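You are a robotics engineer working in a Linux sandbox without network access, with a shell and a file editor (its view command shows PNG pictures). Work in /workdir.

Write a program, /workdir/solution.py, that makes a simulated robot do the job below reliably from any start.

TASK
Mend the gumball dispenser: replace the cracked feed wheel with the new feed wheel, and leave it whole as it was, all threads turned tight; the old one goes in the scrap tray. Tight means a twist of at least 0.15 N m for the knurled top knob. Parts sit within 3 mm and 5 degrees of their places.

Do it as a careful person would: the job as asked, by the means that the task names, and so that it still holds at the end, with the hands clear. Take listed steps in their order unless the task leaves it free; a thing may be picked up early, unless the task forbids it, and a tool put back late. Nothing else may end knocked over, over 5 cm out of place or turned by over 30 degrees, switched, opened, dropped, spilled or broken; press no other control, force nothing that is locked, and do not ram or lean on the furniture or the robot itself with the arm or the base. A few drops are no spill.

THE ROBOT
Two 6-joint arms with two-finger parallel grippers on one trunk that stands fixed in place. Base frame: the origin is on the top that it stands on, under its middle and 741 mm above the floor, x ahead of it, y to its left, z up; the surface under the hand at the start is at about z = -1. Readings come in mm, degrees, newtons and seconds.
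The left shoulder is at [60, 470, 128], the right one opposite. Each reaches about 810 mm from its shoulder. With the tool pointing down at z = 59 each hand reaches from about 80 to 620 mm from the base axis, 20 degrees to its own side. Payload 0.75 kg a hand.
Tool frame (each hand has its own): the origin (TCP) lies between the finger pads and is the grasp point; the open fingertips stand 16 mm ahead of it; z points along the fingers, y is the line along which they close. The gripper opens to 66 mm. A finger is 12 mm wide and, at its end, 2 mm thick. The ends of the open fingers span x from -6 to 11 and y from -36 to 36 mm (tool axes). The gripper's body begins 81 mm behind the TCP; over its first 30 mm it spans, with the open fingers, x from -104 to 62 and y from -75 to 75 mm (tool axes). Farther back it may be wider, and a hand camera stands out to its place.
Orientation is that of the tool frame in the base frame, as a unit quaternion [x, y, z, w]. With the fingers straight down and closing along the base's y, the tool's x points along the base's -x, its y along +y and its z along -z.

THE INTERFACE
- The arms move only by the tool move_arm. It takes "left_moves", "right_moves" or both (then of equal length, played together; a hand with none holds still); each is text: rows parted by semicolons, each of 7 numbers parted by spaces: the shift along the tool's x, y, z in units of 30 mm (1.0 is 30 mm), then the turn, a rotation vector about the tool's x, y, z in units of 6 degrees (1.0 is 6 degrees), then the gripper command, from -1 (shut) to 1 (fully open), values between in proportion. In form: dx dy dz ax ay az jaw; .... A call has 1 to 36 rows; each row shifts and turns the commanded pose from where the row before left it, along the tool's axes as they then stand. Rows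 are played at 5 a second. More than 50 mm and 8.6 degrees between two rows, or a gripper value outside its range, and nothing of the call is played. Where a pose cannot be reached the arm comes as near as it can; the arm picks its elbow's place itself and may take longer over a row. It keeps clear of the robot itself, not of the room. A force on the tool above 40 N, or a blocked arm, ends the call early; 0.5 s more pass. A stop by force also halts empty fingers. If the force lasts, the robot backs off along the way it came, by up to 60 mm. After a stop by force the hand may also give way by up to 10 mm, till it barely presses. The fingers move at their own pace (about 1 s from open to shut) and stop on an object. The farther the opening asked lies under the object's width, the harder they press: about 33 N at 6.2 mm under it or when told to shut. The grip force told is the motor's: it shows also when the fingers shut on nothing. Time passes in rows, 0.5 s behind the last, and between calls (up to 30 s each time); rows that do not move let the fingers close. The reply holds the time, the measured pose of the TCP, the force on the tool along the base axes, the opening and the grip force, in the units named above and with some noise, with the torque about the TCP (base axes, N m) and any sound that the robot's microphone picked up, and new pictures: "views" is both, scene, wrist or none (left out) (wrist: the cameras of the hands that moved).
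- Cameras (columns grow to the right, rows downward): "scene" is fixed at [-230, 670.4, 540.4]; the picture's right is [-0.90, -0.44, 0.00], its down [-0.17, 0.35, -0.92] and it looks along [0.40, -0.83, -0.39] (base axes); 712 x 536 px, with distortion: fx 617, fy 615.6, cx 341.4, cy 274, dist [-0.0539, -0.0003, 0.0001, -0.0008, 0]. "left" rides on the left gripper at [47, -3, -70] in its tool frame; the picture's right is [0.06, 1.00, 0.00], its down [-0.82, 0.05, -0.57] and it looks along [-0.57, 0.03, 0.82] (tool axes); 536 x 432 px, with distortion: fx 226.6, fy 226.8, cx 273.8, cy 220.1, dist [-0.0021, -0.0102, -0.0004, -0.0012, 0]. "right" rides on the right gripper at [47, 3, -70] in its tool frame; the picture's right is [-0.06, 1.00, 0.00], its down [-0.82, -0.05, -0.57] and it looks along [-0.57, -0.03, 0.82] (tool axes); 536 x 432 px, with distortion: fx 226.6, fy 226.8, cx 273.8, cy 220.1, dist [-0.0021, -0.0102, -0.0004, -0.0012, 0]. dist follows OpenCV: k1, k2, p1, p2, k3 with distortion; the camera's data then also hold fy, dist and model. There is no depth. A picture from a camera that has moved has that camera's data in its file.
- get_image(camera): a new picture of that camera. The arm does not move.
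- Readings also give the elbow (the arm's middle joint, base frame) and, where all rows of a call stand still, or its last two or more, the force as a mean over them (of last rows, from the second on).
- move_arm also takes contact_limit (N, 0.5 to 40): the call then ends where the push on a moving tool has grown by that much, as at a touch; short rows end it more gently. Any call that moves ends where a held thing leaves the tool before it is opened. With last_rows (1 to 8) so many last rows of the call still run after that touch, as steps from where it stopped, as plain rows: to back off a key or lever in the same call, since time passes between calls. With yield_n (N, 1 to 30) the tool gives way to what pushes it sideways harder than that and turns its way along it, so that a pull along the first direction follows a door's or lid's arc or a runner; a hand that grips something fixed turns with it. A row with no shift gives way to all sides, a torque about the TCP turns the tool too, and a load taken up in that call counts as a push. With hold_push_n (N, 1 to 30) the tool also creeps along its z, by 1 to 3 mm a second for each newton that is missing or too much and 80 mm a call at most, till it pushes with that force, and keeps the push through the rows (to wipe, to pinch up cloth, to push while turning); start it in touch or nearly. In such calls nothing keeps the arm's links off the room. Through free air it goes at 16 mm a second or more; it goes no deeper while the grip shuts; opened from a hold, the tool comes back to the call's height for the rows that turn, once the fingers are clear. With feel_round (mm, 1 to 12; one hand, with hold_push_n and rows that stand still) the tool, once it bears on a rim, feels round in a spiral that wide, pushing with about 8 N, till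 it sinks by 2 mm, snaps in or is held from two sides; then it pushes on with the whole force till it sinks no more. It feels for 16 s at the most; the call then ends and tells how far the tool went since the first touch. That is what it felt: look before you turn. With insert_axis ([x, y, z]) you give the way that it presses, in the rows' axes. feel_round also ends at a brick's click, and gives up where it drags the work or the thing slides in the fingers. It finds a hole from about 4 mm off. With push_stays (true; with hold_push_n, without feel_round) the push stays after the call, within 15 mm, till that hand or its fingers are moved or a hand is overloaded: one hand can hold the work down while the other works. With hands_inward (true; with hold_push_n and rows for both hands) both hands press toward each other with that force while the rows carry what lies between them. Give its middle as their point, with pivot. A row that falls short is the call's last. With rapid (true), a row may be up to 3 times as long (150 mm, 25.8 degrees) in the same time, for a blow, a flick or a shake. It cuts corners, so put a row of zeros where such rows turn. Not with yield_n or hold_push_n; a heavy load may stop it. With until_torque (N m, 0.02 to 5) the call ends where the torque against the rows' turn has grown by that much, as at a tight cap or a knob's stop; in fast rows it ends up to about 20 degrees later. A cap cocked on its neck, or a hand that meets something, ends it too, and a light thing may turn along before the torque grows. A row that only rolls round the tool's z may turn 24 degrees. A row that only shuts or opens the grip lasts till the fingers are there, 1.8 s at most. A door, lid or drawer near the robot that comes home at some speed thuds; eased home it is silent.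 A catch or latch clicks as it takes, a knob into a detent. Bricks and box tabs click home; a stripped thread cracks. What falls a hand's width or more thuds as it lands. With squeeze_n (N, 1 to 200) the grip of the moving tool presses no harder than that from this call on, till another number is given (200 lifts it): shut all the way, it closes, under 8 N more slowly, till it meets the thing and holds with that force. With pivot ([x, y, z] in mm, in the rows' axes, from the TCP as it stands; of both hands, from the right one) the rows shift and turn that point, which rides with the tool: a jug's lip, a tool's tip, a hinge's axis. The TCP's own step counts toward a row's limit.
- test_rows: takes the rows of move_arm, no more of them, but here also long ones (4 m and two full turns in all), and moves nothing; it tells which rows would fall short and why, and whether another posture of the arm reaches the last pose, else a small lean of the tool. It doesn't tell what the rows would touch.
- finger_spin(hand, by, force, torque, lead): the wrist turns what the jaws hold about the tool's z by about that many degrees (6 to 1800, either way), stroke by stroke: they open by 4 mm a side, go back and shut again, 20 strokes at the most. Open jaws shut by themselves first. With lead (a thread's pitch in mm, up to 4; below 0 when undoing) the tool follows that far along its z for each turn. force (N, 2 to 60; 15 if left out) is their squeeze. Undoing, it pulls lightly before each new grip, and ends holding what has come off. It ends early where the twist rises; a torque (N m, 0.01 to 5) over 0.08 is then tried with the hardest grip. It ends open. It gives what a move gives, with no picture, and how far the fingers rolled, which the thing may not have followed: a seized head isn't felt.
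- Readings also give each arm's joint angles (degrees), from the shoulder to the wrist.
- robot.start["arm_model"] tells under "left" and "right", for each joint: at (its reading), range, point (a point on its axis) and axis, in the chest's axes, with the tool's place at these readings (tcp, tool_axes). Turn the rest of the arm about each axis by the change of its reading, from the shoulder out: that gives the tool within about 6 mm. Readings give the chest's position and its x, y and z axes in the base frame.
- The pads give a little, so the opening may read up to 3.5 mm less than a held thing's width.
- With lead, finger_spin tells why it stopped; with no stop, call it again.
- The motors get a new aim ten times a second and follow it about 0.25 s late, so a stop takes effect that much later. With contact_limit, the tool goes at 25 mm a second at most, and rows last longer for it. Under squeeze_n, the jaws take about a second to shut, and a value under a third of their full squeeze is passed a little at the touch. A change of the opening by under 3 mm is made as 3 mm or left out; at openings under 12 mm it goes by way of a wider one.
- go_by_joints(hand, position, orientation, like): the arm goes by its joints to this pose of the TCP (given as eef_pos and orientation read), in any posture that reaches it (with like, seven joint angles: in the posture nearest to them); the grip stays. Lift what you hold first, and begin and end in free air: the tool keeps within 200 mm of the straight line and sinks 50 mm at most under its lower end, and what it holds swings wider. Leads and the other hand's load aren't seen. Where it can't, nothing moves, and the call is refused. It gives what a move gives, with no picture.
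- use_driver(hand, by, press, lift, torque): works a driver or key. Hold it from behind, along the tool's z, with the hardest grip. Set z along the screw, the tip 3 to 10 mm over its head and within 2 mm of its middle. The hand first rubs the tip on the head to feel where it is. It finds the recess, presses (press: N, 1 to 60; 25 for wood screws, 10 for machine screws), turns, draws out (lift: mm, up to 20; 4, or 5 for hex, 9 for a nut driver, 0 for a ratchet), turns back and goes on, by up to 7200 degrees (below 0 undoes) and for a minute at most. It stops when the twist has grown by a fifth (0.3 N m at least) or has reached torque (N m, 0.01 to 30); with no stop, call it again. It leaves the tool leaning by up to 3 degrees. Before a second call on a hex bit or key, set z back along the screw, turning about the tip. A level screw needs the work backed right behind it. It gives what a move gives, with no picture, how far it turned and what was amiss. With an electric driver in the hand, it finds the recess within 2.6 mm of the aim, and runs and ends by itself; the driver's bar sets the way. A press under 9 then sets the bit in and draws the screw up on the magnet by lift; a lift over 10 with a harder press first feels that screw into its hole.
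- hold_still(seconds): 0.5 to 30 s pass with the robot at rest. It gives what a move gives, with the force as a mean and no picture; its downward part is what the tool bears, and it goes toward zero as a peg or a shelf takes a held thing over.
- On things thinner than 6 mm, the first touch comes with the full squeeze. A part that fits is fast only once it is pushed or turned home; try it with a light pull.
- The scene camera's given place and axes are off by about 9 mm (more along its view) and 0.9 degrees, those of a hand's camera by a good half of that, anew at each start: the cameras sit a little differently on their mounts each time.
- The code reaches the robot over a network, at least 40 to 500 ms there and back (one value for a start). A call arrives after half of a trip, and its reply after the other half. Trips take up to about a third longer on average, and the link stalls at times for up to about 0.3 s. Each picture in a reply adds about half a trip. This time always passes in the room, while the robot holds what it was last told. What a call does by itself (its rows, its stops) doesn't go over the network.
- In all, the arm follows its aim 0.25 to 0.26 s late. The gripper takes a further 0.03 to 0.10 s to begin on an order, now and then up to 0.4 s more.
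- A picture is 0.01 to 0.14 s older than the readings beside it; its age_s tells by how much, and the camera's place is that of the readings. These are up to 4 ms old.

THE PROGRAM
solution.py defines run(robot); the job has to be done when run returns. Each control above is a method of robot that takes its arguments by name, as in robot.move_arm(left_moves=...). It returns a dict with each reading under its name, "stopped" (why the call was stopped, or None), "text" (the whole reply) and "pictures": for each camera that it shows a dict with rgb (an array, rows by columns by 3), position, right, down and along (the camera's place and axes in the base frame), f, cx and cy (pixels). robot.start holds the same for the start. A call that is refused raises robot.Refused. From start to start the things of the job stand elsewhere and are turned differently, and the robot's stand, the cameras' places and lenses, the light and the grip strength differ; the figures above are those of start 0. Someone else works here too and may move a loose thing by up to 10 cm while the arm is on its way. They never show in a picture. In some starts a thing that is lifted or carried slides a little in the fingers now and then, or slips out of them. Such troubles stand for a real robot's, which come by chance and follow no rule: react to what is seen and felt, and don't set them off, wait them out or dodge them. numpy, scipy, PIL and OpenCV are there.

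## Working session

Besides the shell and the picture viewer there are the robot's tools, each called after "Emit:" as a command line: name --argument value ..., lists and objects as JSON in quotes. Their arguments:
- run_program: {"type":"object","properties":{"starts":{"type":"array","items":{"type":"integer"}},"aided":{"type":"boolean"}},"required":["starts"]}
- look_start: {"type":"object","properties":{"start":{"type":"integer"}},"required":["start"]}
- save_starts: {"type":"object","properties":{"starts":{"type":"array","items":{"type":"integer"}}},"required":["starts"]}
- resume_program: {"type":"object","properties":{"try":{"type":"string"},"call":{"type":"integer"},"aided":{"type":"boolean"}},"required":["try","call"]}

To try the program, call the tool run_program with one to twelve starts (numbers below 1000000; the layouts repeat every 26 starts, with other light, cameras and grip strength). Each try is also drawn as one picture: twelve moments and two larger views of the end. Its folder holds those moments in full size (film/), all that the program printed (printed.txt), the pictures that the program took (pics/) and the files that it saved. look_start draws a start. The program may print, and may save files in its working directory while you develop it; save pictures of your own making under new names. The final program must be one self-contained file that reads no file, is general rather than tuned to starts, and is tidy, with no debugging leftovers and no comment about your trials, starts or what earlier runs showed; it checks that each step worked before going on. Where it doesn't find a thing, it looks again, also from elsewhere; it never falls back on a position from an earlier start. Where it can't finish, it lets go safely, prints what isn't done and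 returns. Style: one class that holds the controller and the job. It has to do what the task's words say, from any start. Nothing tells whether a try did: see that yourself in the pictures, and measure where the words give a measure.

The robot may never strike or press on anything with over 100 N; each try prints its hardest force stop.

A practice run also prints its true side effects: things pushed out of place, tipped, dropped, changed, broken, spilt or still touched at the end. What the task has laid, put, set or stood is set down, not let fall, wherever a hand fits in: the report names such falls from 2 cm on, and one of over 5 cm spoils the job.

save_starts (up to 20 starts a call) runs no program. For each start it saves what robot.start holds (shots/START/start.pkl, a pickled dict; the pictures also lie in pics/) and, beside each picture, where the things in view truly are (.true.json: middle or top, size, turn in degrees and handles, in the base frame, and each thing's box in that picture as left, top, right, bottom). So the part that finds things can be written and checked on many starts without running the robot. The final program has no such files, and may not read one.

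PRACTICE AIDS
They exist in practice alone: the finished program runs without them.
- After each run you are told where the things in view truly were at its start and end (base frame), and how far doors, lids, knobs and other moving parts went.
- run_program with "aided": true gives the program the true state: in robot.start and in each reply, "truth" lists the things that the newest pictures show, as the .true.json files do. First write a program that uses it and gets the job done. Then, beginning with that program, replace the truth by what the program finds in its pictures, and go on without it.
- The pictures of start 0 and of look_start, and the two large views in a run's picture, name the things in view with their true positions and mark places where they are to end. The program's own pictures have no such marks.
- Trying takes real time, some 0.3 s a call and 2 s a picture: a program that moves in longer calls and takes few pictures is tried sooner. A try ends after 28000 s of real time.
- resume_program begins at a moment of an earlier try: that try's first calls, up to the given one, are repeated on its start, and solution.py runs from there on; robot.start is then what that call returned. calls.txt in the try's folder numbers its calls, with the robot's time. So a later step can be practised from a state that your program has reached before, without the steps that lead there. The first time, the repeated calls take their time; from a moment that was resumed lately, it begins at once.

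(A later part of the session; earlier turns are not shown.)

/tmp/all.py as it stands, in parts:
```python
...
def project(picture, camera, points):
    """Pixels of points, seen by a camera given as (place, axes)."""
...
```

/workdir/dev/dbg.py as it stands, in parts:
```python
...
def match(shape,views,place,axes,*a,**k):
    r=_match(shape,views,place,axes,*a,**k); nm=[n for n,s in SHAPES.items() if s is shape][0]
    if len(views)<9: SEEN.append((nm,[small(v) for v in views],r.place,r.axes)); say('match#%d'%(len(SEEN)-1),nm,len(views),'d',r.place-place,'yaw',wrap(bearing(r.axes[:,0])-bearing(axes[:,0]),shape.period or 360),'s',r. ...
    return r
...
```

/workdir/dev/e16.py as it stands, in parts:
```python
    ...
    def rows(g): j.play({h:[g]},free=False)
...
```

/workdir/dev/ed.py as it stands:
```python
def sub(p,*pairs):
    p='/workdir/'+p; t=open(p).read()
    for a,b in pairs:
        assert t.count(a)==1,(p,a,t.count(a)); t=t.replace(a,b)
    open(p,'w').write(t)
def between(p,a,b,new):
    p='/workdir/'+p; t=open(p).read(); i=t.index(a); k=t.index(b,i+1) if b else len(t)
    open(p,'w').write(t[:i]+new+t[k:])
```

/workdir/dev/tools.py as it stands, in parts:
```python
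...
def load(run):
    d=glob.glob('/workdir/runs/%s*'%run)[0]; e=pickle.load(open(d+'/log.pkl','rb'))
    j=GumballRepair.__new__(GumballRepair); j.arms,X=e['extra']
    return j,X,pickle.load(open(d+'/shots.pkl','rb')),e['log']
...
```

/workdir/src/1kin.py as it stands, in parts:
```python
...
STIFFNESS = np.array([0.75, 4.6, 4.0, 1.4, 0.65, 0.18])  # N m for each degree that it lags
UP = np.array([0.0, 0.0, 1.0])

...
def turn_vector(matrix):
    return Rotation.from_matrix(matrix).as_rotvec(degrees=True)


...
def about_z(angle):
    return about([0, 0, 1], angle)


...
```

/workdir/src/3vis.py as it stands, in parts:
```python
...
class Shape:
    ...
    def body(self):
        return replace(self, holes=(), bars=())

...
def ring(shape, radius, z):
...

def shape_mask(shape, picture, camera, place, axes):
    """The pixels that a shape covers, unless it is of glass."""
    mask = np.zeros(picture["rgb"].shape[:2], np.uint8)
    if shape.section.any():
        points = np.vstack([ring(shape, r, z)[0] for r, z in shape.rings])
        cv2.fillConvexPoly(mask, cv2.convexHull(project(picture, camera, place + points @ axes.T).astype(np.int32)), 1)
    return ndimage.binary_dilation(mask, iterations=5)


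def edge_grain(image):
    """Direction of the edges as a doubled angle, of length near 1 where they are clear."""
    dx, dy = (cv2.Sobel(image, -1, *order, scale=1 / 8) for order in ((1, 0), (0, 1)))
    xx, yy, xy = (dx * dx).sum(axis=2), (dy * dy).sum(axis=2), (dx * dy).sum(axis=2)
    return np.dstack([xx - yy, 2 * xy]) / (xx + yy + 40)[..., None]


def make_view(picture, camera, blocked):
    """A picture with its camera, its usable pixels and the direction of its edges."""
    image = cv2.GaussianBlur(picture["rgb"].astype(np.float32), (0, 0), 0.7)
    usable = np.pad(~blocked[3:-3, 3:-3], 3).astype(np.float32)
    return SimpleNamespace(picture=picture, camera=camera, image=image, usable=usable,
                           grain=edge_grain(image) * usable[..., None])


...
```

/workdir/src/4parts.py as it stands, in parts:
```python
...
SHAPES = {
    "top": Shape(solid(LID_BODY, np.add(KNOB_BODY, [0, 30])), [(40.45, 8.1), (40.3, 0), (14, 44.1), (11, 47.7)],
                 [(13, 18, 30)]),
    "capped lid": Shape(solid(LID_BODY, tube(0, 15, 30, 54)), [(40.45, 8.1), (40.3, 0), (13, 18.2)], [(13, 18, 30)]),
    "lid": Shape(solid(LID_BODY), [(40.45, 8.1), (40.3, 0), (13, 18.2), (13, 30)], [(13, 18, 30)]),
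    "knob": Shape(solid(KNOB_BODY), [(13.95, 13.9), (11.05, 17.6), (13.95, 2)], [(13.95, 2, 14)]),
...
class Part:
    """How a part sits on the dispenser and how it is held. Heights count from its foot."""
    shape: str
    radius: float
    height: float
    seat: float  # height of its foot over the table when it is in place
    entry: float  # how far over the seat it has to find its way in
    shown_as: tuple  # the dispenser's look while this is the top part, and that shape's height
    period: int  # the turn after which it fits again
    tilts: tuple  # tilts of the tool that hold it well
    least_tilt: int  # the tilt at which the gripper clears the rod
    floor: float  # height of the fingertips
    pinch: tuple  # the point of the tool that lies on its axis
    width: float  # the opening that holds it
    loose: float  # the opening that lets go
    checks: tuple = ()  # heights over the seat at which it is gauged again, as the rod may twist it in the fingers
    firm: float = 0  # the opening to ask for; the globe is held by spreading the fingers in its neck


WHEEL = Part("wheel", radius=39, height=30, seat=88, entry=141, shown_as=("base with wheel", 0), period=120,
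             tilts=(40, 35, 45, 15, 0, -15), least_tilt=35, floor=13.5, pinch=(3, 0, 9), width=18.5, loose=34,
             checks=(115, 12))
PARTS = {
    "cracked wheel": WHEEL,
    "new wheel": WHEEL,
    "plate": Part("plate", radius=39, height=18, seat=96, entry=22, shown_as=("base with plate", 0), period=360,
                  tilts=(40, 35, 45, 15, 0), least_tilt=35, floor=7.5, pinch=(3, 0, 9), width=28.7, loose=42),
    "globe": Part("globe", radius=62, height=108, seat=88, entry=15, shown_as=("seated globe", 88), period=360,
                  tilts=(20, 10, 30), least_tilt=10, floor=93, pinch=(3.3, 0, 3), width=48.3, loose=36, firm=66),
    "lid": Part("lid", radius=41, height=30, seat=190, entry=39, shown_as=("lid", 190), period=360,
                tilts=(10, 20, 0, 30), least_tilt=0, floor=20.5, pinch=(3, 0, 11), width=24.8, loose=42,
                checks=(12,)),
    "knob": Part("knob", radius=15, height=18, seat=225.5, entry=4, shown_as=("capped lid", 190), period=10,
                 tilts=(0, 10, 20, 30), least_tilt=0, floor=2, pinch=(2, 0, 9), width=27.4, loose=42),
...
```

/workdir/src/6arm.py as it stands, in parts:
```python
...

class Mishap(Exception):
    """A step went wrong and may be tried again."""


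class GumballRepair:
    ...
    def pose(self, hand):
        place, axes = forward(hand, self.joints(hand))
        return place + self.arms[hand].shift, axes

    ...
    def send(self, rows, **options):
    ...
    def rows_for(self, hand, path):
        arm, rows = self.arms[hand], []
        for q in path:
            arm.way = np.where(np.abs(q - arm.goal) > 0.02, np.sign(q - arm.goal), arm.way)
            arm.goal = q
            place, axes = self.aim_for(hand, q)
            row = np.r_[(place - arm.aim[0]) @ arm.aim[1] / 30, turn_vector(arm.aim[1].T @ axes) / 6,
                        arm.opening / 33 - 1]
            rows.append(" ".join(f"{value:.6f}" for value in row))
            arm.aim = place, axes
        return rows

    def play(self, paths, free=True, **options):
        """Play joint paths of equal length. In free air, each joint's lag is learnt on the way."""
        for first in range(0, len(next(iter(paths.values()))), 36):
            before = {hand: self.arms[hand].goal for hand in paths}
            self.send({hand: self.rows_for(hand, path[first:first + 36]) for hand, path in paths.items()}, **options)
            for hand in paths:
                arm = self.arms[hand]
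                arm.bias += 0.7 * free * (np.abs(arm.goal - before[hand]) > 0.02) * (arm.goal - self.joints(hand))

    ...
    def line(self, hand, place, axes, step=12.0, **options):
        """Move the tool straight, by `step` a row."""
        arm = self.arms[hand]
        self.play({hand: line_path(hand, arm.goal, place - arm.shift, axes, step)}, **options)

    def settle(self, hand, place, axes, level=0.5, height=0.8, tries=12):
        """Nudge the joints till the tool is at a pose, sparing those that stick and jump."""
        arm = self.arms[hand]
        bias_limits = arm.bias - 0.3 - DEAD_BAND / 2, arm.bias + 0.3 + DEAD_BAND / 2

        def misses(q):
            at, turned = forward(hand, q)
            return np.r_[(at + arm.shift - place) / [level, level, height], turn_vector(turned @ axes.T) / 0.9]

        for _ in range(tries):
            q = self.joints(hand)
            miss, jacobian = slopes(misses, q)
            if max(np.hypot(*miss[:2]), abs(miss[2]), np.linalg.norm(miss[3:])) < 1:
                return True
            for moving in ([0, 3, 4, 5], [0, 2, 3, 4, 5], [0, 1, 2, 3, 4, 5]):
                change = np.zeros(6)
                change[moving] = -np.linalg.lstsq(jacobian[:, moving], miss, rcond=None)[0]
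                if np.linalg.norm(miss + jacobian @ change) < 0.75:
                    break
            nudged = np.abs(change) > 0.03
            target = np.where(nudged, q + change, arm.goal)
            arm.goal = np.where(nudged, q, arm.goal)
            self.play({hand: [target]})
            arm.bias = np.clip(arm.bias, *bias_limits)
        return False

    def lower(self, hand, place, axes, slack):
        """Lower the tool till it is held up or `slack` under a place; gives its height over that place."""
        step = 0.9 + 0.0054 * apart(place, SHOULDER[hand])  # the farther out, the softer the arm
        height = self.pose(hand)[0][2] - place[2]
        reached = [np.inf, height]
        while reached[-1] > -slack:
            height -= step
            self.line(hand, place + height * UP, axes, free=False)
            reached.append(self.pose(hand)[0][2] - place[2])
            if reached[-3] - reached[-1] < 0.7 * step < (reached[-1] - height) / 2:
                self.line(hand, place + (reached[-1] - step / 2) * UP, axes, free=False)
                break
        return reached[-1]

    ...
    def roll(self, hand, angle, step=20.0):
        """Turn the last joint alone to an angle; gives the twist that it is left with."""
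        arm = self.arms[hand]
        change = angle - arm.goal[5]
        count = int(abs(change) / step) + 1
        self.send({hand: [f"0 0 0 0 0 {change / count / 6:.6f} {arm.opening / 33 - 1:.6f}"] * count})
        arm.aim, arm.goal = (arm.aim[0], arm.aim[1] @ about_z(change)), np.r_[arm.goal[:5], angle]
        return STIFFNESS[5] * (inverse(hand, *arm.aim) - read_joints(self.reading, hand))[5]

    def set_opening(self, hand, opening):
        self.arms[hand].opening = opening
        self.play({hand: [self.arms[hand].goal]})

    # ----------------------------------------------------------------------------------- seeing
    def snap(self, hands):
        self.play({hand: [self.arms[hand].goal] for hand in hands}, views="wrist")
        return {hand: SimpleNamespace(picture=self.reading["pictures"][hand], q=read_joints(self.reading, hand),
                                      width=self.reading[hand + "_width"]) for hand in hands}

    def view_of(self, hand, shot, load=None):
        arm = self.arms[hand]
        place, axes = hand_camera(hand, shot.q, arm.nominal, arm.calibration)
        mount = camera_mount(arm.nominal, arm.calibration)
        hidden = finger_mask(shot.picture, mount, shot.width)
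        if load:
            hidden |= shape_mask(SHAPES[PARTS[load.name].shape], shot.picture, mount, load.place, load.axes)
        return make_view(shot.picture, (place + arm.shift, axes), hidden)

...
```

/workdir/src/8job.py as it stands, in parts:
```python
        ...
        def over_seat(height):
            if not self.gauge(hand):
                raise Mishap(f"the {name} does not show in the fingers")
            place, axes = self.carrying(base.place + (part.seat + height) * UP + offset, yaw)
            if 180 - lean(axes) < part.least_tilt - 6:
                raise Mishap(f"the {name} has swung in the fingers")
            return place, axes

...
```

```bash
cd /workdir && cat src/8job.py
```

```text
    # ------------------------------------------------------------------------ finding things again

    def looks_of(self, name):
        """The shape that shows where a thing is, and how far that shape lies over the thing's foot."""
        if name == "base" and self.stack:
            shape, height = PARTS[self.stack[-1]].shown_as
            return SHAPES[shape], height * UP
        return SHAPES[PARTS[name].shape if name in PARTS else name], np.zeros(3)

    def room_for(self, name, distance):
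        """The cells near a thing's last place where no other loose part could be taken for it."""
        allowed = apart(PLAN, self.things[name].place) < distance
        for other in PARTS.keys() - {name, *self.stack}:
            allowed &= apart(PLAN, self.things[other].place) > PARTS[other].radius * (name in PARTS)
        return allowed

    def locate(self, name, views):
        """Bring a thing's pose up to date; tells whether it is much as it was."""
        thing, (shape, rise) = self.things[name], self.looks_of(name)
        found = match(shape, views, thing.place + rise, about_z(thing.yaw))
        if edge_scores(shape, views[-1:], found.place, found.axes)[0] < SURE:
            found = find(shape, views[-1:], [thing.place[2] + rise[2]], self.room_for(name, 160))
        if found.score < SURE:
            raise Mishap(f"the {name} is not where it was")
        moved = apart(found.place, thing.place)
        turned = wrap(bearing(found.axes[:, 0]) - thing.yaw, shape.period) if shape.period else 0
        self.note(name, found.place - rise, turned)
        return moved < 15 and abs(turned) < 10

    def search(self, name):
        """Look the whole table over for a part, which may also have dropped onto its seat, and for the tray."""
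        def best(method, thing, *where):
            return max((method(self.looks_of(thing)[0], views[hand], *where) for hand in HANDS),
                       key=lambda found: found.score)

        def accept(thing, found):
            if found.score < SURE:
                raise Mishap(f"the {thing} is nowhere to be seen")
            shape, rise = self.looks_of(thing)
            turned = wrap(bearing(found.axes[:, 0]) - self.things[thing].yaw, shape.period) if shape.period else 0
            self.note(thing, found.place - rise, turned)

        for hand in HANDS:
            self.park(hand)
        views = {hand: [self.view_of(hand, shot) for shot in shots] for hand, shots in self.survey().items()}
        accept("tray", best(find, "tray", [self.table], self.room_for("tray", 200)))
        loose = best(find, name, [self.table + TRAY_FLOOR / 2], self.room_for(name, 800))
        seated = best(match, name, self.things["base"].place + PARTS[name].seat * UP, np.eye(3))
        self.stack = [part for part in self.stack if part != name] + [name] * bool(seated.score > loose.score)
        accept(name, seated if name in self.stack else loose)

    def look_round(self, hand, name, place, axes):
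        """Views of a thing from both sides of a tool pose, where fingers and load hide the least of it."""
        arm, (shape, rise), views = self.arms[hand], self.looks_of(name), [self.look(hand)]
        mount, origin = camera_mount(arm.nominal, arm.calibration), self.things[name].place + rise
        points = origin + outline(shape.body(), place + axes @ mount[0] - origin)[0]
        for side in (-1, 1):
            shifts = grid((120, 30), (30, 30), (25, 25)) + [-60, 90 * side, 0]
            places = place + shifts @ about_z(bearing(axes[:, 1]) - 90).T
            pixels = project(views[0].picture, (places[:, None] + axes @ mount[0], axes @ mount[1]), points)
            costs = (self.strain(hand, self.angles_for(hand, places, axes)) + np.linalg.norm(shifts, axis=1) / 60
                     - 12 * sample(views[0].usable, pixels).mean(axis=1))
            if np.isfinite(costs).any():
                self.travel(hand, places[costs.argmin()], axes)
                views.append(self.look(hand))
        return views[-2:]

    def holds(self, hand, name):
        return abs(self.reading[hand + "_width"] - PARTS[name].width) < 4

    def gauge(self, hand):
        """Check that the part is still held and measure how it sits in the fingers; false if that doesn't show."""
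        held, part, view = self.held, PARTS[self.held.name], self.look(hand, past_load=False)
        if not self.holds(hand, held.name):
            raise Mishap(f"the {held.name} has slipped from the fingers")
        shape, (place, axes), guesses = SHAPES[part.shape], self.pose(hand), []
        shifts = grid((9, 1.5), (0, 1), (9, 1.5)) @ axes.T
        for pitch in range(-15, 16, 5):
            pivoted = axes @ about_y(pitch)
            pose = place + axes @ part.pinch + pivoted @ (held.place - part.pinch), pivoted @ held.axes
            scores = edge_scores(shape, [view], *pose, shifts) - (np.linalg.norm(shifts, axis=1) + abs(pitch)) / 200
            guesses.append((scores.max(), pose[0] + shifts[scores.argmax()], pose[1]))
        pose = fit(shape, [view], *max(guesses, key=lambda guess: guess[0])[1:], spread=[2, 2, 2, 3, 3, 3])
        seen = edge_scores(shape, [view], *pose)[0] > 0.25
        if seen:
            held.place, held.axes = (pose[0] - place) @ axes, axes.T @ pose[1]
        return seen

    # ------------------------------------------------------------------------------ handling parts

    def backed_off(self, hand, place, axes, distance):
        place = place - distance * axes[:, 2]
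        return place, within_reach(hand, place - self.arms[hand].shift, axes)

    def carrying(self, foot, yaw):
        """The tool's pose at which the held part stands upright at a place."""
        axes = about_z(yaw) @ self.held.axes.T
        return foot - axes @ self.held.place, axes

    def home_yaw(self, name):
        """Wheel and plate line up with the outlet; round parts go back turned as they stood."""
        return self.things["base"].yaw if SHAPES[PARTS[name].shape].period else 0.0

    def close_in(self, hand, name, grasp):
        """Look at a part on the way to the pose that `grasp` gives for it; false if it has moved."""
        views = []
        self.call_on(hand)
        for go, distance in ((self.travel, HOVER), (self.line, 35)):
            go(hand, *self.backed_off(hand, *grasp(), distance))
            views.append(self.look(hand))
            if not self.locate("base" if name in self.stack else name, views):
                self.line(hand, *self.backed_off(hand, *self.pose(hand), HOVER - distance))
                return False
        self.set_opening(hand, PARTS[name].loose)
        near = self.backed_off(hand, *grasp(), 8)
        self.line(hand, *near, step=5)
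        self.settle(hand, *near, level=1.5, height=3)
        self.line(hand, *self.backed_off(hand, *grasp(), 0), step=3, free=False)
        return True

    def draw_back(self, hand, name):
        place, axes = self.pose(hand)
        self.set_opening(hand, PARTS[name].loose)
        self.line(hand, *self.backed_off(hand, place + 4 * UP, axes, 8), step=4, free=False)
        self.line(hand, *self.backed_off(hand, place, axes, HOVER))
        self.set_opening(hand, 66)

    def take(self, hand, name, azimuth, tilt):
        """Grip a part and lift it clear; false if it has moved."""
        part, thing = PARTS[name], self.things[name]

        def grasp():
            return grasp_pose(part, thing.place, azimuth, tilt)

        if not self.close_in(hand, name, grasp):
            return False
        self.settle(hand, *grasp(), level=0.6, height=1.3)
        place, axes = self.pose(hand)
        if np.linalg.norm(place - grasp()[0]) > 4:
            raise Mishap(f"the fingers did not get to the {name}")
        self.set_opening(hand, part.firm)
        if not self.holds(hand, name):
            raise Mishap(f"the fingers missed the {name}")
        self.held = SimpleNamespace(name=name, place=(thing.place - place) @ axes, axes=axes.T @ about_z(thing.yaw))
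        if name in self.stack:
            self.stack.remove(name)
        self.lift(hand)
        if not self.gauge(hand):
            raise Mishap(f"the {name} does not show in the fingers")
        return True

    def lift(self, hand):
        """Raise the held part off the table, or over the rod."""
        place, axes = self.pose(hand)
        foot = place + axes @ self.held.place - self.things["base"].place
        clear = ROD_TIP + ROD_GAP if np.hypot(*foot[:2]) < 50 else 45
        self.line(hand, place + max(clear - foot[2], 0) * UP, axes, step=4, free=False)

    def let_go(self, hand):
        """Note where the part stands, leave it, and give a view of it."""
        held, (place, axes) = self.held, self.pose(hand)
        thing = self.things[held.name]
        thing.place, thing.yaw = place + axes @ held.place, bearing(axes @ held.axes[:, 0])
        self.held = None
        self.draw_back(hand, held.name)
        return self.look(hand)

    def carry_over(self, hand, name, height, yaw):
        """Look past the held part at a thing, and carry the part over it."""
        for _ in range(3):
            over = self.carrying(self.things[name].place + height * UP, yaw)
            if self.locate(name, self.look_round(hand, name, *over)):
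                return self.travel(hand, *self.carrying(self.things[name].place + height * UP, yaw))
        raise Mishap(f"the {name} does not stay in one place")

    def put_down(self, hand, foot, yaw, blind=14):
        """Stand the held part at a place, feeling the way from `blind` over it."""
        name = self.held.name
        self.travel(hand, *self.carrying(foot + 45 * UP, yaw))
        self.gauge(hand)
        place, axes = self.carrying(foot, yaw)
        self.line(hand, place + blind * UP, axes, step=6)
        self.settle(hand, place + blind * UP, axes, level=2, height=2.5)
        if abs(self.lower(hand, place, axes, 9)) > 9:
            raise Mishap(f"the {name} found no footing")
        view = self.let_go(hand)
        self.locate(name, [view])
        return view

    def put_in_tray(self, hand, yaw):
        thing, tray = self.things[self.held.name], self.things["tray"]
        self.carry_over(hand, "tray", 110, yaw)
        self.locate("tray", [self.put_down(hand, tray.place + TRAY_FLOOR * UP, yaw, blind=32)])
        if apart(thing.place, tray.place) > 40:
            raise Mishap("the cracked wheel is not in the tray")

    def put_on(self, hand, yaw):
        """Lower the held part over the rod to its seat, feeling round for the way in if it is held up."""
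        name, part, base = self.held.name, PARTS[self.held.name], self.things["base"]

        def over_seat(height):
            if not self.gauge(hand):
                raise Mishap(f"the {name} does not show in the fingers")
            place, axes = self.carrying(base.place + (part.seat + height) * UP + offset, yaw)
            if 180 - lean(axes) < part.least_tilt - 6:
                raise Mishap(f"the {name} has swung in the fingers")
            return place, axes

        self.carry_over(hand, "base", ROD_TIP + ROD_GAP, yaw)
        yaw += wrap(self.home_yaw(name) - yaw, part.period)
        for offset in PECKS:
            start = over_seat(part.entry + 7)
            self.line(hand, *start, step=4)
            self.settle(hand, *start, level=0.4, height=2)
            if (all(self.lower(hand, *over_seat(height), 0) <= 0 for height in part.checks)
                    and abs(self.lower(hand, *over_seat(0), 5)) < min(part.entry / 2, 4)):
                break
            self.line(hand, *start, step=4, free=False)
        else:
            raise Mishap(f"the {name} did not go down to its seat")
        self.stack.append(name)
        self.check_seat(name, self.let_go(hand))

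    def check_seat(self, name, view):
        base, (shape, rise) = self.things["base"], self.looks_of("base")
        found = match(shape, [view], base.place + rise, about_z(self.things[name].yaw), rise=6)
        self.note("base", base.place)
        if found.score < SURE or np.linalg.norm(found.place - rise - base.place) > 4:
            raise Mishap(f"the {name} does not sit in its place")
        if shape.period:
            self.things[name].yaw = bearing(found.axes[:, 0])
            if abs(wrap(self.things[name].yaw - base.yaw, shape.period)) > 3:
                raise Mishap(f"the {name} is not in line with the outlet")

    def bring(self, name, target):
        """Bring a part "aside", to the "tray" or to its "seat"."""
        for _ in range(6):
            move = self.plan(name, target)
            if not self.take(move.hand, name, move.azimuth, move.tilt):
                continue
            if move.target == "seat":
                self.put_on(move.hand, move.yaw)
            elif move.target == "tray":
                self.put_in_tray(move.hand, move.yaw)
            else:
                self.put_down(move.hand, move.place, move.yaw)
            if move.target == target:
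                return
        raise Mishap(f"the {name} does not stay in one place")

    # ------------------------------------------------------------------------------------ the knob

    def knob_pose(self, hand, roll=0):
        place = self.things["base"].place + KNOB_GRIP * UP
        return self.backed_off(hand, place, tool_axes(bearing(place - SHOULDER[hand]), 0, roll), 0)

    def go_to_knob(self):
        """Set the nearer hand on the knob; gives it and the ends of the stroke that its wrist has room for."""
        hand = min(HANDS, key=lambda each: apart(self.things["base"].place, SHOULDER[each]))
        if not any(self.close_in(hand, "knob", lambda: self.knob_pose(hand)) for _ in range(3)):
            raise Mishap("the dispenser does not stay in one place")
        ends = []
        for way in (-1, 1):
            rolls = way * np.arange(0, 151, 10)
            postures = np.array([self.angles_for(hand, *self.knob_pose(hand, roll)) for roll in rolls])
            clear = self.clearance(hand, postures, self.things["base"].place) > 10
            ends.append(rolls[np.logical_and.accumulate(clear[1:]).sum()])
        if ends[1] - ends[0] < 60:
            raise Mishap("the hand has no room to turn the knob")
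        return hand, *ends

    def grip_knob(self, hand, roll):
        self.roll(hand, roll)
        self.settle(hand, *self.knob_pose(hand, roll), level=0.8, height=3)
        self.set_opening(hand, PARTS["knob"].firm)
        if not self.holds(hand, "knob"):
            raise Mishap("the fingers missed the knob")
        self.press(hand, KNOB_PUSH)

    def release_knob(self, hand):
        self.press(hand, 0)
        self.set_opening(hand, PARTS["knob"].loose)

    def leave_knob(self, hand):
        """Draw back and give the gap that shows between knob and lid."""
        self.roll(hand, 0)
        self.draw_back(hand, "knob")
        views = self.look_round(hand, "base", *self.pose(hand))
        self.locate("base", views)
        home = self.things["knob"].place - THREAD_TURNS * THREAD_PITCH * UP
        found = match(SHAPES["knob"], views, home + 3 * UP, np.eye(3), reach=0, rise=6)
        if found.score < SURE:
            raise Mishap("the knob does not show on the rod")
        return found.place[2] - home[2]

    def unscrew(self):
        hand, low, high = self.go_to_knob()
        for _ in range(0, int(360 * (THREAD_TURNS + 0.5)), high - low):
            self.grip_knob(hand, high)
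            self.roll(hand, low, step=15)
            self.release_knob(hand)
        if self.leave_knob(hand) < (THREAD_TURNS - 1.5) * THREAD_PITCH:
            raise Mishap("the knob has not come off its thread")

    def wind(self, hand, angle, end):
        """One stroke that does the knob up, in short steps once it bears on the lid; true when it is tight."""
        twist, tight_steps = 0, 0
        while angle < end and twist < WELL_TIGHT and tight_steps < 5:
            angle = min(angle + (3 if twist > SNUG else 15), end)
            twist = self.roll(hand, angle)
            tight_steps += twist > TIGHT
        return twist >= WELL_TIGHT or tight_steps == 5

    def tighten(self):
        hand, low, high = self.go_to_knob()
        for _ in range(0, 360 * (THREAD_TURNS + 2), high - low):
            self.grip_knob(hand, low)
            tight = self.wind(hand, low, high)
            self.release_knob(hand)
            if tight:
                break
        if self.leave_knob(hand) > 2 or not tight:
            raise Mishap("the knob is not tight on the lid")

    # ------------------------------------------------------------------------------------- the job

    def get_clear(self, name):
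        """After a mishap: stand a part that is still held on the table, and free the working hand."""
        hand = self.worker
        self.anchor(hand)
        if self.held and self.holds(hand, name):
            self.lift(hand)
            spots, crowding = self.free_spots(name)
            feet = spots[:, None]
            costs = self.strain(hand, self.angles_for(hand, *self.carrying(feet, AZIMUTHS)), feet) + crowding[:, None]
            if not np.isfinite(costs).any():
                raise Mishap(f"there is no room for the {name}")
            spot, yaw = np.unravel_index(costs.argmin(), costs.shape)
            self.put_down(hand, spots[spot], AZIMUTHS[yaw])
        self.held = None
        if self.clearance(hand, self.joints(hand)) < 10:
            self.draw_back(hand, name)
        self.set_opening(hand, 66)

    def attempt(self, name, step):
        """Do a step with a part; after a mishap, get clear, look for the part and try again."""
        for tried in range(TRIES):
            try:
                if tried and name:
                    self.search(name)
                step()
                return True
            except Mishap as mishap:
                print(f"Trouble: {mishap}.")
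            for _ in range(TRIES * bool(self.worker)):
                with suppress(Mishap):
                    self.get_clear(name)
                    break
            if self.held:
                break
        return False

    def mend(self):
        def carry(words, name, target):
            return words.format(name), name, lambda: self.bring(name, target)

        steps = [("find the things on the table", None, self.take_stock),
                 ("unscrew the knob", "knob", self.unscrew),
                 *(carry("take the {} off", name, "aside") for name in ("knob", "lid", "globe", "plate")),
                 carry("put the {} in the scrap tray", "cracked wheel", "tray"),
                 *(carry("fit the {}", name, "seat") for name in ("new wheel", "plate", "globe", "lid", "knob")),
                 ("tighten the knob", "knob", self.tighten)]
        while steps and self.attempt(*steps[0][1:]):
            steps.pop(0)
        if self.worker:
            with suppress(Mishap):
                self.park(self.worker)
        print(f"Not done: {'; '.join(step[0] for step in steps)}." if steps else "The dispenser is mended.")


def run(robot):
    GumballRepair(robot).mend()
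```

```bash
cd /workdir && cat dev/build.py dev/dbg.py dev/e12.py dev/ed.py dev/o.sh dev/show.py dev/tools.py dev/t20.py; ls runs
```

```text
import sys,glob,pickle,base64,zlib
# usage: build.py experiment [run [key]]
t=''.join(open(f).read() for f in sorted(glob.glob('/workdir/src/[1-8]*.py')))+open('/workdir/dev/dbg.py').read()
if len(sys.argv)>2:
    run=glob.glob('/workdir/runs/%s*'%sys.argv[2])[0]
    if len(sys.argv)>3: b=open(run+'/state_%s.pkl'%sys.argv[3],'rb').read()
    else: b=pickle.dumps(pickle.load(open(run+'/log.pkl','rb'))['extra'])
    t+='\nimport base64,zlib\nSTATE=pickle.loads(zlib.decompress(base64.b64decode(%r)))\n'%base64.b64encode(zlib.compress(b))
else: t+='\nSTATE=None\n'
t+='KEY=%r\n'%(sys.argv[3] if len(sys.argv)>3 else None)
open('/workdir/solution.py','w').write(t+open('/workdir/dev/%s.py'%sys.argv[1]).read())


# ---- debug wrapper (dev only)
import pickle, sys, traceback, copy, time as _time
np.set_printoptions(precision=1, suppress=True, linewidth=170)
LOG=[]; OUT=[]; TRUTH={}; DEPTH=[0]; NPIC=[0]; SEEN=[]; JOB=[]
def fmt(x):
    if isinstance(x,(float,np.floating)): return '%.2f'%x
    if isinstance(x,np.ndarray) and x.shape==(3,3): return 'R(y%.0f l%.1f)'%(bearing(x[:,1])-90,min(lean(x),180-lean(x)))
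    if isinstance(x,SimpleNamespace): return 'v%s'%getattr(x,'n','') if hasattr(x,'picture') else '{'+' '.join(k+':'+fmt(v) for k,v in vars(x).items())+'}'
    if isinstance(x,(list,tuple)): return '('+' '.join(map(fmt,x))+')'
    return str(x)
def say(*a): OUT.append('[%d] '%len(LOG)+'.'*DEPTH[0]+' '.join(map(fmt,a)))
def take_truth(rep):
    for t in rep.get('truth') or []:
        if 'centre' in t: TRUTH[t['name']]=t
class Spy:
    def __init__(s,r): s.r=r; s.start=r.start; s.Refused=r.Refused; take_truth(r.start)
    def __getattr__(s,n):
        def f(**k):
            try: rep=getattr(s.r,n)(**k)
            except s.Refused as e: say('   !! refused',n,str(e)); raise
            take_truth(rep)
            d=dict(rep); d['pictures']={c:{a:b for a,b in p.items() if a!='rgb'} for c,p in (rep.get('pictures') or {}).items()}
            if JOB: d['arms']={h:dict(aim=a.aim,goal=a.goal.copy(),bias=a.bias.copy(),way=a.way.copy(),cal=a.calibration.copy(),shift=a.shift.copy()) for h,a in JOB[0].arms.items()}
            d['stack']=[fr.name for fr in traceback.extract_stack() if fr.name not in ('w','f')][-6:]
            LOG.append((n,k,d))
            t=[l for l in rep['text'].split('\n') if not l.startswith(('time','left_','right_','chest','taken','stops so')) and 'allow a turn' not in l]
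            if t or rep['stopped']: say('   !!',n,t,rep['stopped'])
            return rep
        return f
def dump(extra=None):
    pickle.dump(dict(log=LOG,extra=extra),open('log.pkl','wb')); open('out.txt','w').write('\n'.join(OUT)+'\n'); pickle.dump(SEEN,open('seen.pkl','wb'))
def st(j,h,tag,p=None):
    r=j.reading; say(tag,'t',r['time'],j.pose(h)[0]-(0 if p is None else p),'roll',j.joints(h)[5],'lag',j.arms[h].goal[5]-j.joints(h)[5],'F',r[h+'_wrist_force'],'T',r[h+'_torque'],'w',r[h+'_width'],r[h+'_grasp_force'])
def short(k): return k.split()[0 if 'wheel' in k else -1]
def tr(*n):
    if TRUTH: say('   truth',*[(short(k),np.array(TRUTH[k]['centre']),int(TRUTH[k]['yaw']),TRUTH[k]['tilt']) for k in TRUTH if short(k) in n])
def small(v):
    if not hasattr(v,'small'): v.small=(dict(v.picture,rgb=cv2.imencode('.jpg',v.picture['rgb'],[1,97])[1]),v.camera,np.packbits(v.usable<.5))
    return v.small
def hook(name,before=None,after=None):
    f=getattr(GumballRepair,name,None)
    if f is None: return
    def w(j,*a,**k):
        if before: before(j,*a,**k)
        n=len(LOG); DEPTH[0]+=1
        try: r=f(j,*a,**k)
        except Mishap as e:
            if not hasattr(e,'told'): e.told=1; say('XX',name,repr(e))
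            raise
        finally: DEPTH[0]-=1
        if after: after(j,r,len(LOG)-n,*a,**k)
        return r
    setattr(GumballRepair,name,w)
def save_state(j,key):
    d={k:(v.astype(np.int16) if k.endswith('_gap') else v) for k,v in vars(j).items() if k not in ('robot','reading')}
    pickle.dump(d,open('state_%s.pkl'%key,'wb')); say('=== STATE',key,'t',j.reading['time'])
_match=match
def match(shape,views,place,axes,*a,**k):
    r=_match(shape,views,place,axes,*a,**k); nm=[n for n,s in SHAPES.items() if s is shape][0]
    if len(views)<9: SEEN.append((nm,[small(v) for v in views],r.place,r.axes)); say('match#%d'%(len(SEEN)-1),nm,len(views),'d',r.place-place,'yaw',wrap(bearing(r.axes[:,0])-bearing(axes[:,0]),shape.period or 360),'s',r.score)
    return r
LAST={}
def _looked(j,r,n,*a,**k): LAST['view']=r
def _gauged(j,r,n,h,*a,**k):
    H=j.held; p,R=j.pose(h); nm=PARTS[H.name].shape; pose=p+R@H.place,R@H.axes; SEEN.append((nm,[small(LAST['view'])],*pose))
    say('gauge#%d'%(len(SEEN)-1),H.place,'d',H.place-LAST['held'].place,turn_vector(H.axes@LAST['held'].axes.T),'lean',lean(pose[1]),'s',edge_scores(SHAPES[nm],[LAST['view']],*pose)[0],'w',j.reading[h+'_width'])
hook('look',after=_looked)
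hook('gauge',lambda j,*a,**k:LAST.update(held=copy.deepcopy(j.held)),_gauged)
hook('bring',lambda j,n,t:save_state(j,n.split()[0]+'_'+t),lambda j,r,c,n,t:tr('base',n.split()[0]))
hook('unscrew',lambda j:save_state(j,'unscrew'),lambda j,r,c:tr('base','knob','lid'))
hook('tighten',lambda j:save_state(j,'tighten'),lambda j,r,c:tr('base','knob','lid'))
hook('take_stock',after=lambda j,r,n:say('stock',*[(k,j.things[k].place) for k in ('base','new wheel','tray')]))
hook('plan',after=lambda j,r,n,*a:say('plan',r))
hook('settle',after=lambda j,r,n,h,p,R,**k:(n>5 or not r) and say('settle',r,n,j.pose(h)[0]-p))
def _lowered(j,r,n,h,p,R,*a,**k):
    A=j.arms[h]; E=np.array([forward(h,read_joints(d,h)+A.calibration[:6])[0]-forward(h,d['arms'][h]['goal'])[0] for _,_,d in LOG[len(LOG)-n:]])
    say('lower',r,n,'side',np.hypot(*E[:-2,:2].T).max() if n>2 else 0,'lag',E[:-3,2].max() if n>3 else 0,E[-4:,2],'F',[round(d[h+'_wrist_force'][2]) for _,_,d in LOG[-5:]],'end',j.pose(h)[0]-p)
hook('lower',after=_lowered)
hook('play',lambda j,paths,*a,**k:LAST.update(paths=paths))
def _travelled(j,r,n,h,*a):
    g=j.clearance(h,LAST['paths'][h])
    if g.min()<12: say('travel gaps',g[0],g.min(),g[-1],len(g))
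hook('travel',after=_travelled)
for _n in ('close_in','take','put_on','put_down','locate','look_round','grip_knob','let_go'): hook(_n)
def _wound(j,r,n,h,*a):
    say('wind',r,' '.join('%d'%round(100*STIFFNESS[5]*(inverse(h,*d['arms'][h]['aim'])[5]+6*float(k[h+'_moves'].split()[5])-read_joints(d,h)[5])) for _,k,d in LOG[len(LOG)-n:]),'z',j.pose(h)[0][2]-j.table,*[int(v['yaw']) for k,v in TRUTH.items() if short(k) in('base','knob')])
hook('wind',after=_wound)
hook('leave_knob',after=lambda j,r,n,h:say('gap',r))
hook('search',lambda j,n:say('SEARCH',n),lambda j,r,c,n:(say('found',j.things[n],j.stack),tr('base',n.split()[0])))
hook('get_clear',lambda j,n:(say('CLEAR',n),tr('base',n.split()[0])))
def begin(robot):
    j=GumballRepair(Spy(robot)); JOB.append(j)
    if STATE:
        vars(j).update(STATE)
        for h in HANDS: j.anchor(h)
    return j
def run(robot):
    j=begin(robot)
    if STATE:
        order=['stock','unscrew','knob_aside','lid_aside','globe_aside','plate_aside','cracked_tray','new_seat','plate_seat','globe_seat','lid_seat','knob_seat','tighten']
        skip=[order.index(KEY)]; att=j.attempt
        def attempt(*a):
            skip[0]-=1
            return True if skip[0]>=0 else att(*a)
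        GumballRepair.attempt=lambda s,*a:attempt(*a)
    try: j.mend(); save_state(j,'end'); tr('base','new','plate','globe','lid','knob','cracked','tray')
    except Exception: say(traceback.format_exc()[-900:].replace('\n ','\n>')); save_state(j,'fail')
    finally: dump()
def sub(p,*pairs):
    p='/workdir/'+p; t=open(p).read()
    for a,b in pairs:
        assert t.count(a)==1,(p,a,t.count(a)); t=t.replace(a,b)
    open(p,'w').write(t)
def between(p,a,b,new):
    p='/workdir/'+p; t=open(p).read(); i=t.index(a); k=t.index(b,i+1) if b else len(t)
    open(p,'w').write(t[:i]+new+t[k:])
#!/bin/bash
# o.sh run start [grep -v pattern]
sed 's/  */ /g; s/\[ /[/g; s/ \]/]/g' /workdir/runs/$(printf %03d $((10#$1)))_start$2/out.txt | grep -v "${3:-zzzz}" | grep -v '^ \|^$' | cut -c1-${4:-200}
# show.py run start idx...  -> overlays
exec(open('/workdir/dev/tools.py').read())
S=seen(*sys.argv[1:3]); ims=[]
for k in sys.argv[3:]:
    nm,V,p,R=S[int(k.rstrip('f'))]
    for v in V: ims.append(overlay(SHAPES[nm],unpack(v),p,R,420,pad=150 if k.endswith('f') else 14))
sheet(ims,min(4,len(ims)))
import pickle,time,glob,sys
_t=''.join(open(f).read() for f in sorted(glob.glob('/workdir/src/[1-8]*.py'))); open('/tmp/all.py','w').write(_t); exec(compile(_t,'/tmp/all.py','exec'))
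np.set_printoptions(precision=2, suppress=True, linewidth=170)
def overlay(shape,view,place,axes,size=520,holes=True,pad=14,box=None):
    _,px,_=seen_edges(shape,view,place,axes); ok=sample(view.usable,px)>.5
    ins=(px>0).all(1)&(px<[536,432]).all(1); q=px[ins] if ins.any() else px
    if box is not None: q=project(view.picture,view.camera,place+np.array(box,float)@axes.T)
    c=(q.min(0)+q.max(0))/2; s=size/((q.max(0)-q.min(0)).max()+2*pad)
    M=np.array([[-s,0,size/2+s*c[0]],[0,-s,size/2+s*c[1]]])
    im=cv2.warpAffine(np.ascontiguousarray(view.picture['rgb'][:,:,::-1]),M,(size,size),flags=cv2.INTER_CUBIC)
    for p,o in zip(px@M[:,:2].T+M[:,2],ok): cv2.circle(im,tuple((p*16).astype(int)),16,(0,255,0) if o else (255,0,255),-1,cv2.LINE_AA,4)
    return im
def sheet(ims,cols,f='/tmp/m.png'):
    ims=list(ims)
    while len(ims)%cols: ims.append(ims[0]*0)
    cv2.imwrite(f,np.vstack([np.hstack(ims[i:i+cols]) for i in range(0,len(ims),cols)]))
def fit_ring(views,place,axes,r,z,shape=None,reaches=(4,3,2,2,1.5,1.5)):
    """free r,z of one ring with the axis fixed"""
    x=np.array([r,z],float)
    for reach in reaches:
        A=[];b=[]
        for v in views:
            pl,ax=getattr(v,'part',(place,axes))
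            sh=SimpleNamespace(section=shape.section if shape else np.zeros((1200,320),bool),rings=[(r,z)],walls=(),holes=(),ball=None)
            pts,_,n=seen_edges(sh,v,pl,ax)
            if not len(pts): continue
            f=lambda x: project(v.picture,v.camera,pl+np.c_[pts[:,:2]*x[0]/r,np.full(len(pts),x[1])]@ax.T)
            o,w=edge_offsets(v,f(x),n,reach); w=w/(1+(o/(.5*reach))**2)
            A.append(slopes(lambda x:(f(x)*n).sum(1),x)[1]*w[:,None]); b.append(o*w)
        x+=np.linalg.lstsq(np.vstack(A),np.concatenate(b),rcond=None)[0]
    return x
def rz_map(views,place,axes,r0,r1,z0,z1,sc=8,facing=None):
    """edge evidence of coaxial rings as a picture of (r,z)"""
    r,z=np.meshgrid(np.arange(r0,r1,.25),np.arange(z1,z0,-.25)); tot=0;cnt=0
    for v in views:
        pl,ax=getattr(v,'part',(place,axes))
        a0=bearing((v.camera[0]-pl)@ax)
        for a in (np.arange(0,360,10) if facing is None else a0+np.arange(-facing,facing+1,8)):
            P=pl+(r[...,None]*heading(a)+z[...,None]*UP)@ax.T; px=project(v.picture,v.camera,P); t=unit(project(v.picture,v.camera,P+.1*ax@heading(a+90))-px+1e-9)
            g=sample(v.grain,px); tot=tot-g[...,0]*(t[...,0]**2-t[...,1]**2)-g[...,1]*2*t[...,0]*t[...,1]; cnt=cnt+sample(v.usable,px)
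    m=tot/np.maximum(cnt,1); im=cv2.cvtColor(cv2.resize((np.clip(m/m.max(),0,1)**2*255).astype(np.uint8),None,fx=sc/4,fy=sc/4),cv2.COLOR_GRAY2BGR)
    for k in range(int(np.ceil(r0/10))*10,int(r1),10): x=int((k-r0+.125)*sc); im[::4,x]=(0,0,255); cv2.putText(im,str(k),(x+2,12),0,.4,(0,255,255))
    for k in range(int(np.ceil((z0+1)/10))*10,int(z1),10): y=int((z1-k+.125)*sc); im[y,::4]=(0,0,255); cv2.putText(im,str(k),(0,y-2),0,.4,(0,255,255))
    return im
def load(run):
    d=glob.glob('/workdir/runs/%s*'%run)[0]; e=pickle.load(open(d+'/log.pkl','rb'))
    j=GumballRepair.__new__(GumballRepair); j.arms,X=e['extra']
    return j,X,pickle.load(open(d+'/shots.pkl','rb')),e['log']
def zoom(view,place,half,size=520,gamma=1):
    c=project(view.picture,view.camera,place); s=size/2/(half*view.picture['f']/((place-view.camera[0])@view.camera[1][:,2]))
    M=np.array([[-s,0,size/2+s*c[0]],[0,-s,size/2+s*c[1]]])
    return cv2.warpAffine(np.ascontiguousarray(view.picture['rgb'][:,:,::-1]),M,(size,size),flags=cv2.INTER_CUBIC)
def fit_params(make,x0,groups,reaches=(4,3,2,2,1.5,1.5),prior=1.5):
    """groups: [views,place,axes,spread]; make(x)->shape (same point count needs small steps)"""
    x=np.array(x0,float)
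    for reach in reaches:
        A=[];b=[]; n=len(x); m=n+6*len(groups)
        for gi,g in enumerate(groups):
            for v in g[0]:
                sh=make(x); eye=(v.camera[0]-g[1])@g[2]; pts,px,nr=seen_edges(sh,v,g[1],g[2]); o,w=edge_offsets(v,px,nr,reach); w=w/(1+(o/(.5*reach))**2)
                J=np.zeros((len(pts),m))
                from scipy.spatial import cKDTree
                for k in range(n):
                    s2=make(x+1e-3*np.eye(n)[k]); s2.section=s2.section&False; p2=outline(s2,eye)[0]; d,i=cKDTree(p2).query(pts)
                    J[:,k]=((project(v.picture,v.camera,g[1]+p2[i]@g[2].T)-px)*nr).sum(1)/1e-3*(d<.01)
                J[:,n+6*gi:n+6*gi+6]=slopes(lambda c:(project(v.picture,v.camera,g[1]+c[:3]+pts@(turn(c[3:])@g[2]).T)*nr).sum(1),np.zeros(6))[1]
                A.append(J*w[:,None]); b.append(o*w)
        sp=np.r_[np.full(n,prior),np.maximum(np.concatenate([g[3] for g in groups]),1e-4)]
        A.append(np.diag(1/sp)); b.append(np.r_[(x0-x)/prior,np.zeros(m-n)])
        d=np.linalg.lstsq(np.vstack(A),np.concatenate(b),rcond=None)[0]; x+=d[:n]
        for gi,g in enumerate(groups): c=d[n+6*gi:][:6]; g[1]=g[1]+c[:3]; g[2]=turn(c[3:])@g[2]
    return x
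box=lambda r0,r1,z0,z1:[(r0,z0),(r1,z0),(r1,z1),(r0,z1)]
def cached(n):
    j=GumballRepair.__new__(GumballRepair); j.arms,shots,T=pickle.load(open('/workdir/cache/%s.pkl'%n,'rb'))
    return j,{h:[j.view_of(h,s) for s in shots[h]] for h in HANDS},T
CACHED=sorted(int(f.split('/')[-1][:-4]) for f in glob.glob('/workdir/cache/*.pkl'))
def rundir(r,s=None): return sorted(glob.glob('/workdir/runs/%03d_*'%int(r) if s is None else '/workdir/runs/%03d_start%s'%(int(r),s)))[0]
def unpack(s):
    pic=dict(s[0],rgb=cv2.imdecode(s[0]['rgb'],1)); h,w=pic['rgb'].shape[:2]
    return make_view(pic,s[1],np.unpackbits(s[2]).reshape(h,w)>0)
def seen(r,s): return pickle.load(open(rundir(r,s)+'/seen.pkl','rb'))
def log(r,s): return pickle.load(open(rundir(r,s)+'/log.pkl','rb'))['log']
exec(open('/workdir/dev/tools.py').read())
S=seen(18,0); ims=[]
for g,m in ((21,22),(30,31),(48,49)):
    _,GV,gp,gR=S[g]; c=GV[0][1]; lp,lR=(gp-c[0])@c[1],c[1].T@gR
    nm,V,p,R=S[m]; R=about_z(159.)
    for masked in (0,1):
      for gain in (1,2,3):
        W=[]
        for v in V:
            v=unpack(v); mask=np.zeros(v.usable.shape,np.uint8)
            if masked:
                for r,z in SHAPES['globe'].rings:
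                    cv2.polylines(mask,[project(v.picture,(np.zeros(3),np.eye(3)),lp+ring(SHAPES['globe'],r,z)[0]@lR.T).astype(np.int32)],True,1,13)
            w=make_view(v.picture,v.camera,(v.usable<.5)|(mask>0)); w.image=w.image*gain; w.grain=edge_grain(w.image)*w.usable[...,None]; W.append(w)
        r=match(SHAPES[nm],W,np.array([158.3,-12.8,-2.]),R); o=match(SHAPES[nm],W,np.array([178.3,-32.8,-2.]),R)
        print(m,masked,gain,r.place,'%.0f %.2f'%(bearing(r.axes[:,0]),r.score),[round(float(edge_scores(SHAPES[nm],[w],r.place,r.axes)[0]),2) for w in W],'false %.2f'%o.score)
    if g==21: ims+=[zoom(w,r.place+110*UP,70,420) for w in W]+[overlay(SHAPES[nm],w,r.place,r.axes,420) for w in W]
sheet(ims,4)
003_start0
004_start0
004_start4
004_start7
005_start0
005_start6
006_start0
007_start0
008_start0
009_start0
010_start0
011_start0
012_start0
013_start27
013_start28
013_start29
013_start30
013_start31
013_start33
013_start34
013_start37
013_start39
013_start40
013_start42
013_start46
014_start0
014_start31
014_start37
015_start0
015_start27
015_start31
016_start31
017_start31
018_start0
019_start31
```

```bash
cd /workdir && cat > /tmp/e.py <<'EOF'
exec(open('/workdir/dev/ed.py').read())
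between('src/3vis.py','def shape_mask','def edge_grain','''def shape_mask(shape, picture, camera, place, axes):
    """The pixels that a shape covers; of glass, only the rims count."""
    mask = np.zeros(picture["rgb"].shape[:2], np.uint8)
    rims = [project(picture, camera, place + ring(shape, r, z)[0] @ axes.T).astype(np.int32) for r, z in shape.rings]
    if shape.section.any():
        cv2.fillConvexPoly(mask, cv2.convexHull(np.vstack(rims)), 1)
    return ndimage.binary_dilation(cv2.polylines(mask, rims, True, 1, 3), iterations=5)


''')
sub('src/3vis.py',
('''def make_view(picture, camera, blocked):''','''def make_view(picture, camera, blocked, contrast=1):'''),
('''    image = cv2.GaussianBlur(picture["rgb"].astype(np.float32), (0, 0), 0.7)''','''    image = cv2.GaussianBlur(picture["rgb"].astype(np.float32), (0, 0), 0.7) * contrast'''),
('''        return replace(self, holes=(), bars=())''','''        return replace(self, holes=(), bars=(), period=self.period * any(self.sides))'''))
sub('src/6arm.py',
('''        return make_view(shot.picture, (place + arm.shift, axes), hidden)''',
 '''        return make_view(shot.picture, (place + arm.shift, axes), hidden, 2 if load and load.name == "globe" else 1)'''),
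('''arm.bias += 0.7 * free *''','''arm.bias += LEARNING * free *'''),
('''        self.arms[hand].opening = opening
        self.play({hand: [self.arms[hand].goal]})
''','''        self.arms[hand].opening = opening
        self.rest([hand])
'''),
('''    def set_opening(''','''    def rest(self, hands, **options):
        self.send({hand: [row_text(np.zeros(3), np.zeros(3), self.arms[hand].opening)] for hand in hands}, **options)

    def set_opening('''),
('''        self.play({hand: [self.arms[hand].goal] for hand in hands}, views="wrist")''','''        self.rest(hands, views="wrist")'''),
('''            row = np.r_[(place - arm.aim[0]) @ arm.aim[1] / 30, turn_vector(arm.aim[1].T @ axes) / 6,
                        arm.opening / 33 - 1]
            rows.append(" ".join(f"{value:.6f}" for value in row))
''','''            rows.append(row_text((place - arm.aim[0]) @ arm.aim[1], turn_vector(arm.aim[1].T @ axes), arm.opening))
'''),
('''[f"0 0 0 0 0 {change / count / 6:.6f} {arm.opening / 33 - 1:.6f}"] * count''','''[row_text(np.zeros(3), change / count * UP, arm.opening)] * count'''),
('''class Mishap(''','''def row_text(shift, spin, opening):
    return " ".join(f"{value:.6f}" for value in (*shift / 30, *spin / 6, opening / 33 - 1))


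class Mishap('''),
('level=0.5, height=0.8, tries=12','level, height, tries=10'),
('''        reached = [np.inf, height]
''','''        reached, aim = [np.inf, height], place
'''),
('''            self.line(hand, place + height * UP, axes, free=False)
            reached.append(self.pose(hand)[0][2] - place[2])
''','''            self.line(hand, aim + height * UP, axes, free=False)
            miss = self.pose(hand)[0] - place
            reached.append(miss[2])
'''),
('''                self.line(hand, place + (reached[-1] - step / 2) * UP, axes, free=False)
                break
''','''                self.line(hand, aim + (reached[-1] - step / 2) * UP, axes, free=False)
                break
            if reached[-2] - reached[-1] > step / 2:
                aim = place + np.clip(aim - place - miss * [0.4, 0.4, 0], -1.5, 1.5)
'''))
sub('src/1kin.py',('UP = np.array([0.0, 0.0, 1.0])','LEARNING = np.array([0.6, 0.5, 0.4, 0.3, 0.3, 0.3])  # the share of its miss that is made up for in the next move\nUP = np.array([0.0, 0.0, 1.0])'))
sub('src/4parts.py',
('''    shown_as: tuple ''','''    snag: float  # the least height over the seat at which it can be held up
    shown_as: tuple '''),
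('''entry=141, shown_as=("base with wheel", 0), period=120,
             tilts=(40, 35, 45, 15, 0, -15), least_tilt=35, floor=13.5, pinch=(3, 0, 9), width=18.5, loose=34,
             checks''','''entry=141, snag=14, shown_as=("base with wheel", 0), period=120,
             tilts=(40, 35, 45, 15, 0, -15), least_tilt=35, floor=13.5, pinch=(3, 0, 9), width=18.5, loose=34,
             checks'''),
('''entry=22, shown_as=("base with plate", 0), period=360,
                  tilts=(40, 35, 45, 15, 0), least_tilt=35, floor=7.5, pinch=(3, 0, 9), width=28.7, loose=42),''','''entry=22, snag=6, shown_as=("base with plate", 0),
                  period=360, tilts=(40, 35, 45, 15, 0), least_tilt=35, floor=7.5, pinch=(3, 0, 9), width=28.7,
                  loose=42),'''),
('''entry=15, shown_as=("seated globe", 88), period=360,
                  tilts=(20, 10, 30), least_tilt=10, floor=93, pinch=(3.3, 0, 3), width=48.3, loose=36, firm=66),''','''entry=15, snag=14, shown_as=("seated globe", 88),
                  period=360, tilts=(20, 10, 30), least_tilt=10, floor=93, pinch=(3.3, 0, 3), width=48.3, loose=36,
                  firm=66),'''),
('entry=39, shown_as','entry=39, snag=6, shown_as'),('entry=4, shown_as','entry=4, snag=4, shown_as'))
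sub('src/8job.py',
('''        found = match(shape, views, thing.place + rise, about_z(thing.yaw))
        if edge''','''        through_glass = self.held and self.held.name == "globe"  # which blurs heights and small marks
        shape = shape.body() if through_glass else shape
        found = match(shape, views, thing.place + rise, about_z(thing.yaw), rise=0 if through_glass else 2)
        if edge'''),
('PARTS[name].width) < 4','PARTS[name].width) < 0.15 * PARTS[name].width'),
('level=0.6, height=1.3','level=0.9, height=1.3'),
('level=0.4, height=2','level=0.7, height=2'),
('level=0.8, height=3','level=0.9, height=3'),
('part.entry + 7','part.entry + 10'),
('abs(self.lower(hand, *over_seat(0), 5)) < min(part.entry / 2, 4))','-6 < self.lower(hand, *over_seat(0), 6) < part.snag / 2)'))
sub('dev/dbg.py',("nm=[n for n,s in SHAPES.items() if s is shape][0]","nm=[n for n,s in SHAPES.items() if s.section is shape.section][0]"))
EOF
python3 /tmp/e.py && grep -n "STATE" runs/018_start0/out.txt && ls runs/018_start0 | head -30
```

```text
1:[4] === STATE new_seat t 543.10
16:[88] === STATE plate_seat t 656.60
34:[166] === STATE globe_seat t 767.30
52:[232] === STATE globe_seat t 901.20
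70:[297] === STATE globe_seat t 1034.00
88:[364] === STATE globe_seat t 1167.70
103:[407] === STATE end t 1256.80
calls.txt
film
film.png
log.pkl
out.txt
pics
printed.txt
seen.pkl
solution.py
state_end.pkl
state_globe_seat.pkl
state_new_seat.pkl
state_plate_seat.pkl
```

```bash
cd /workdir && python3 dev/build.py e12 && python3 -c "import ast;ast.parse(open('solution.py').read())"
```

```text
(no output)
```

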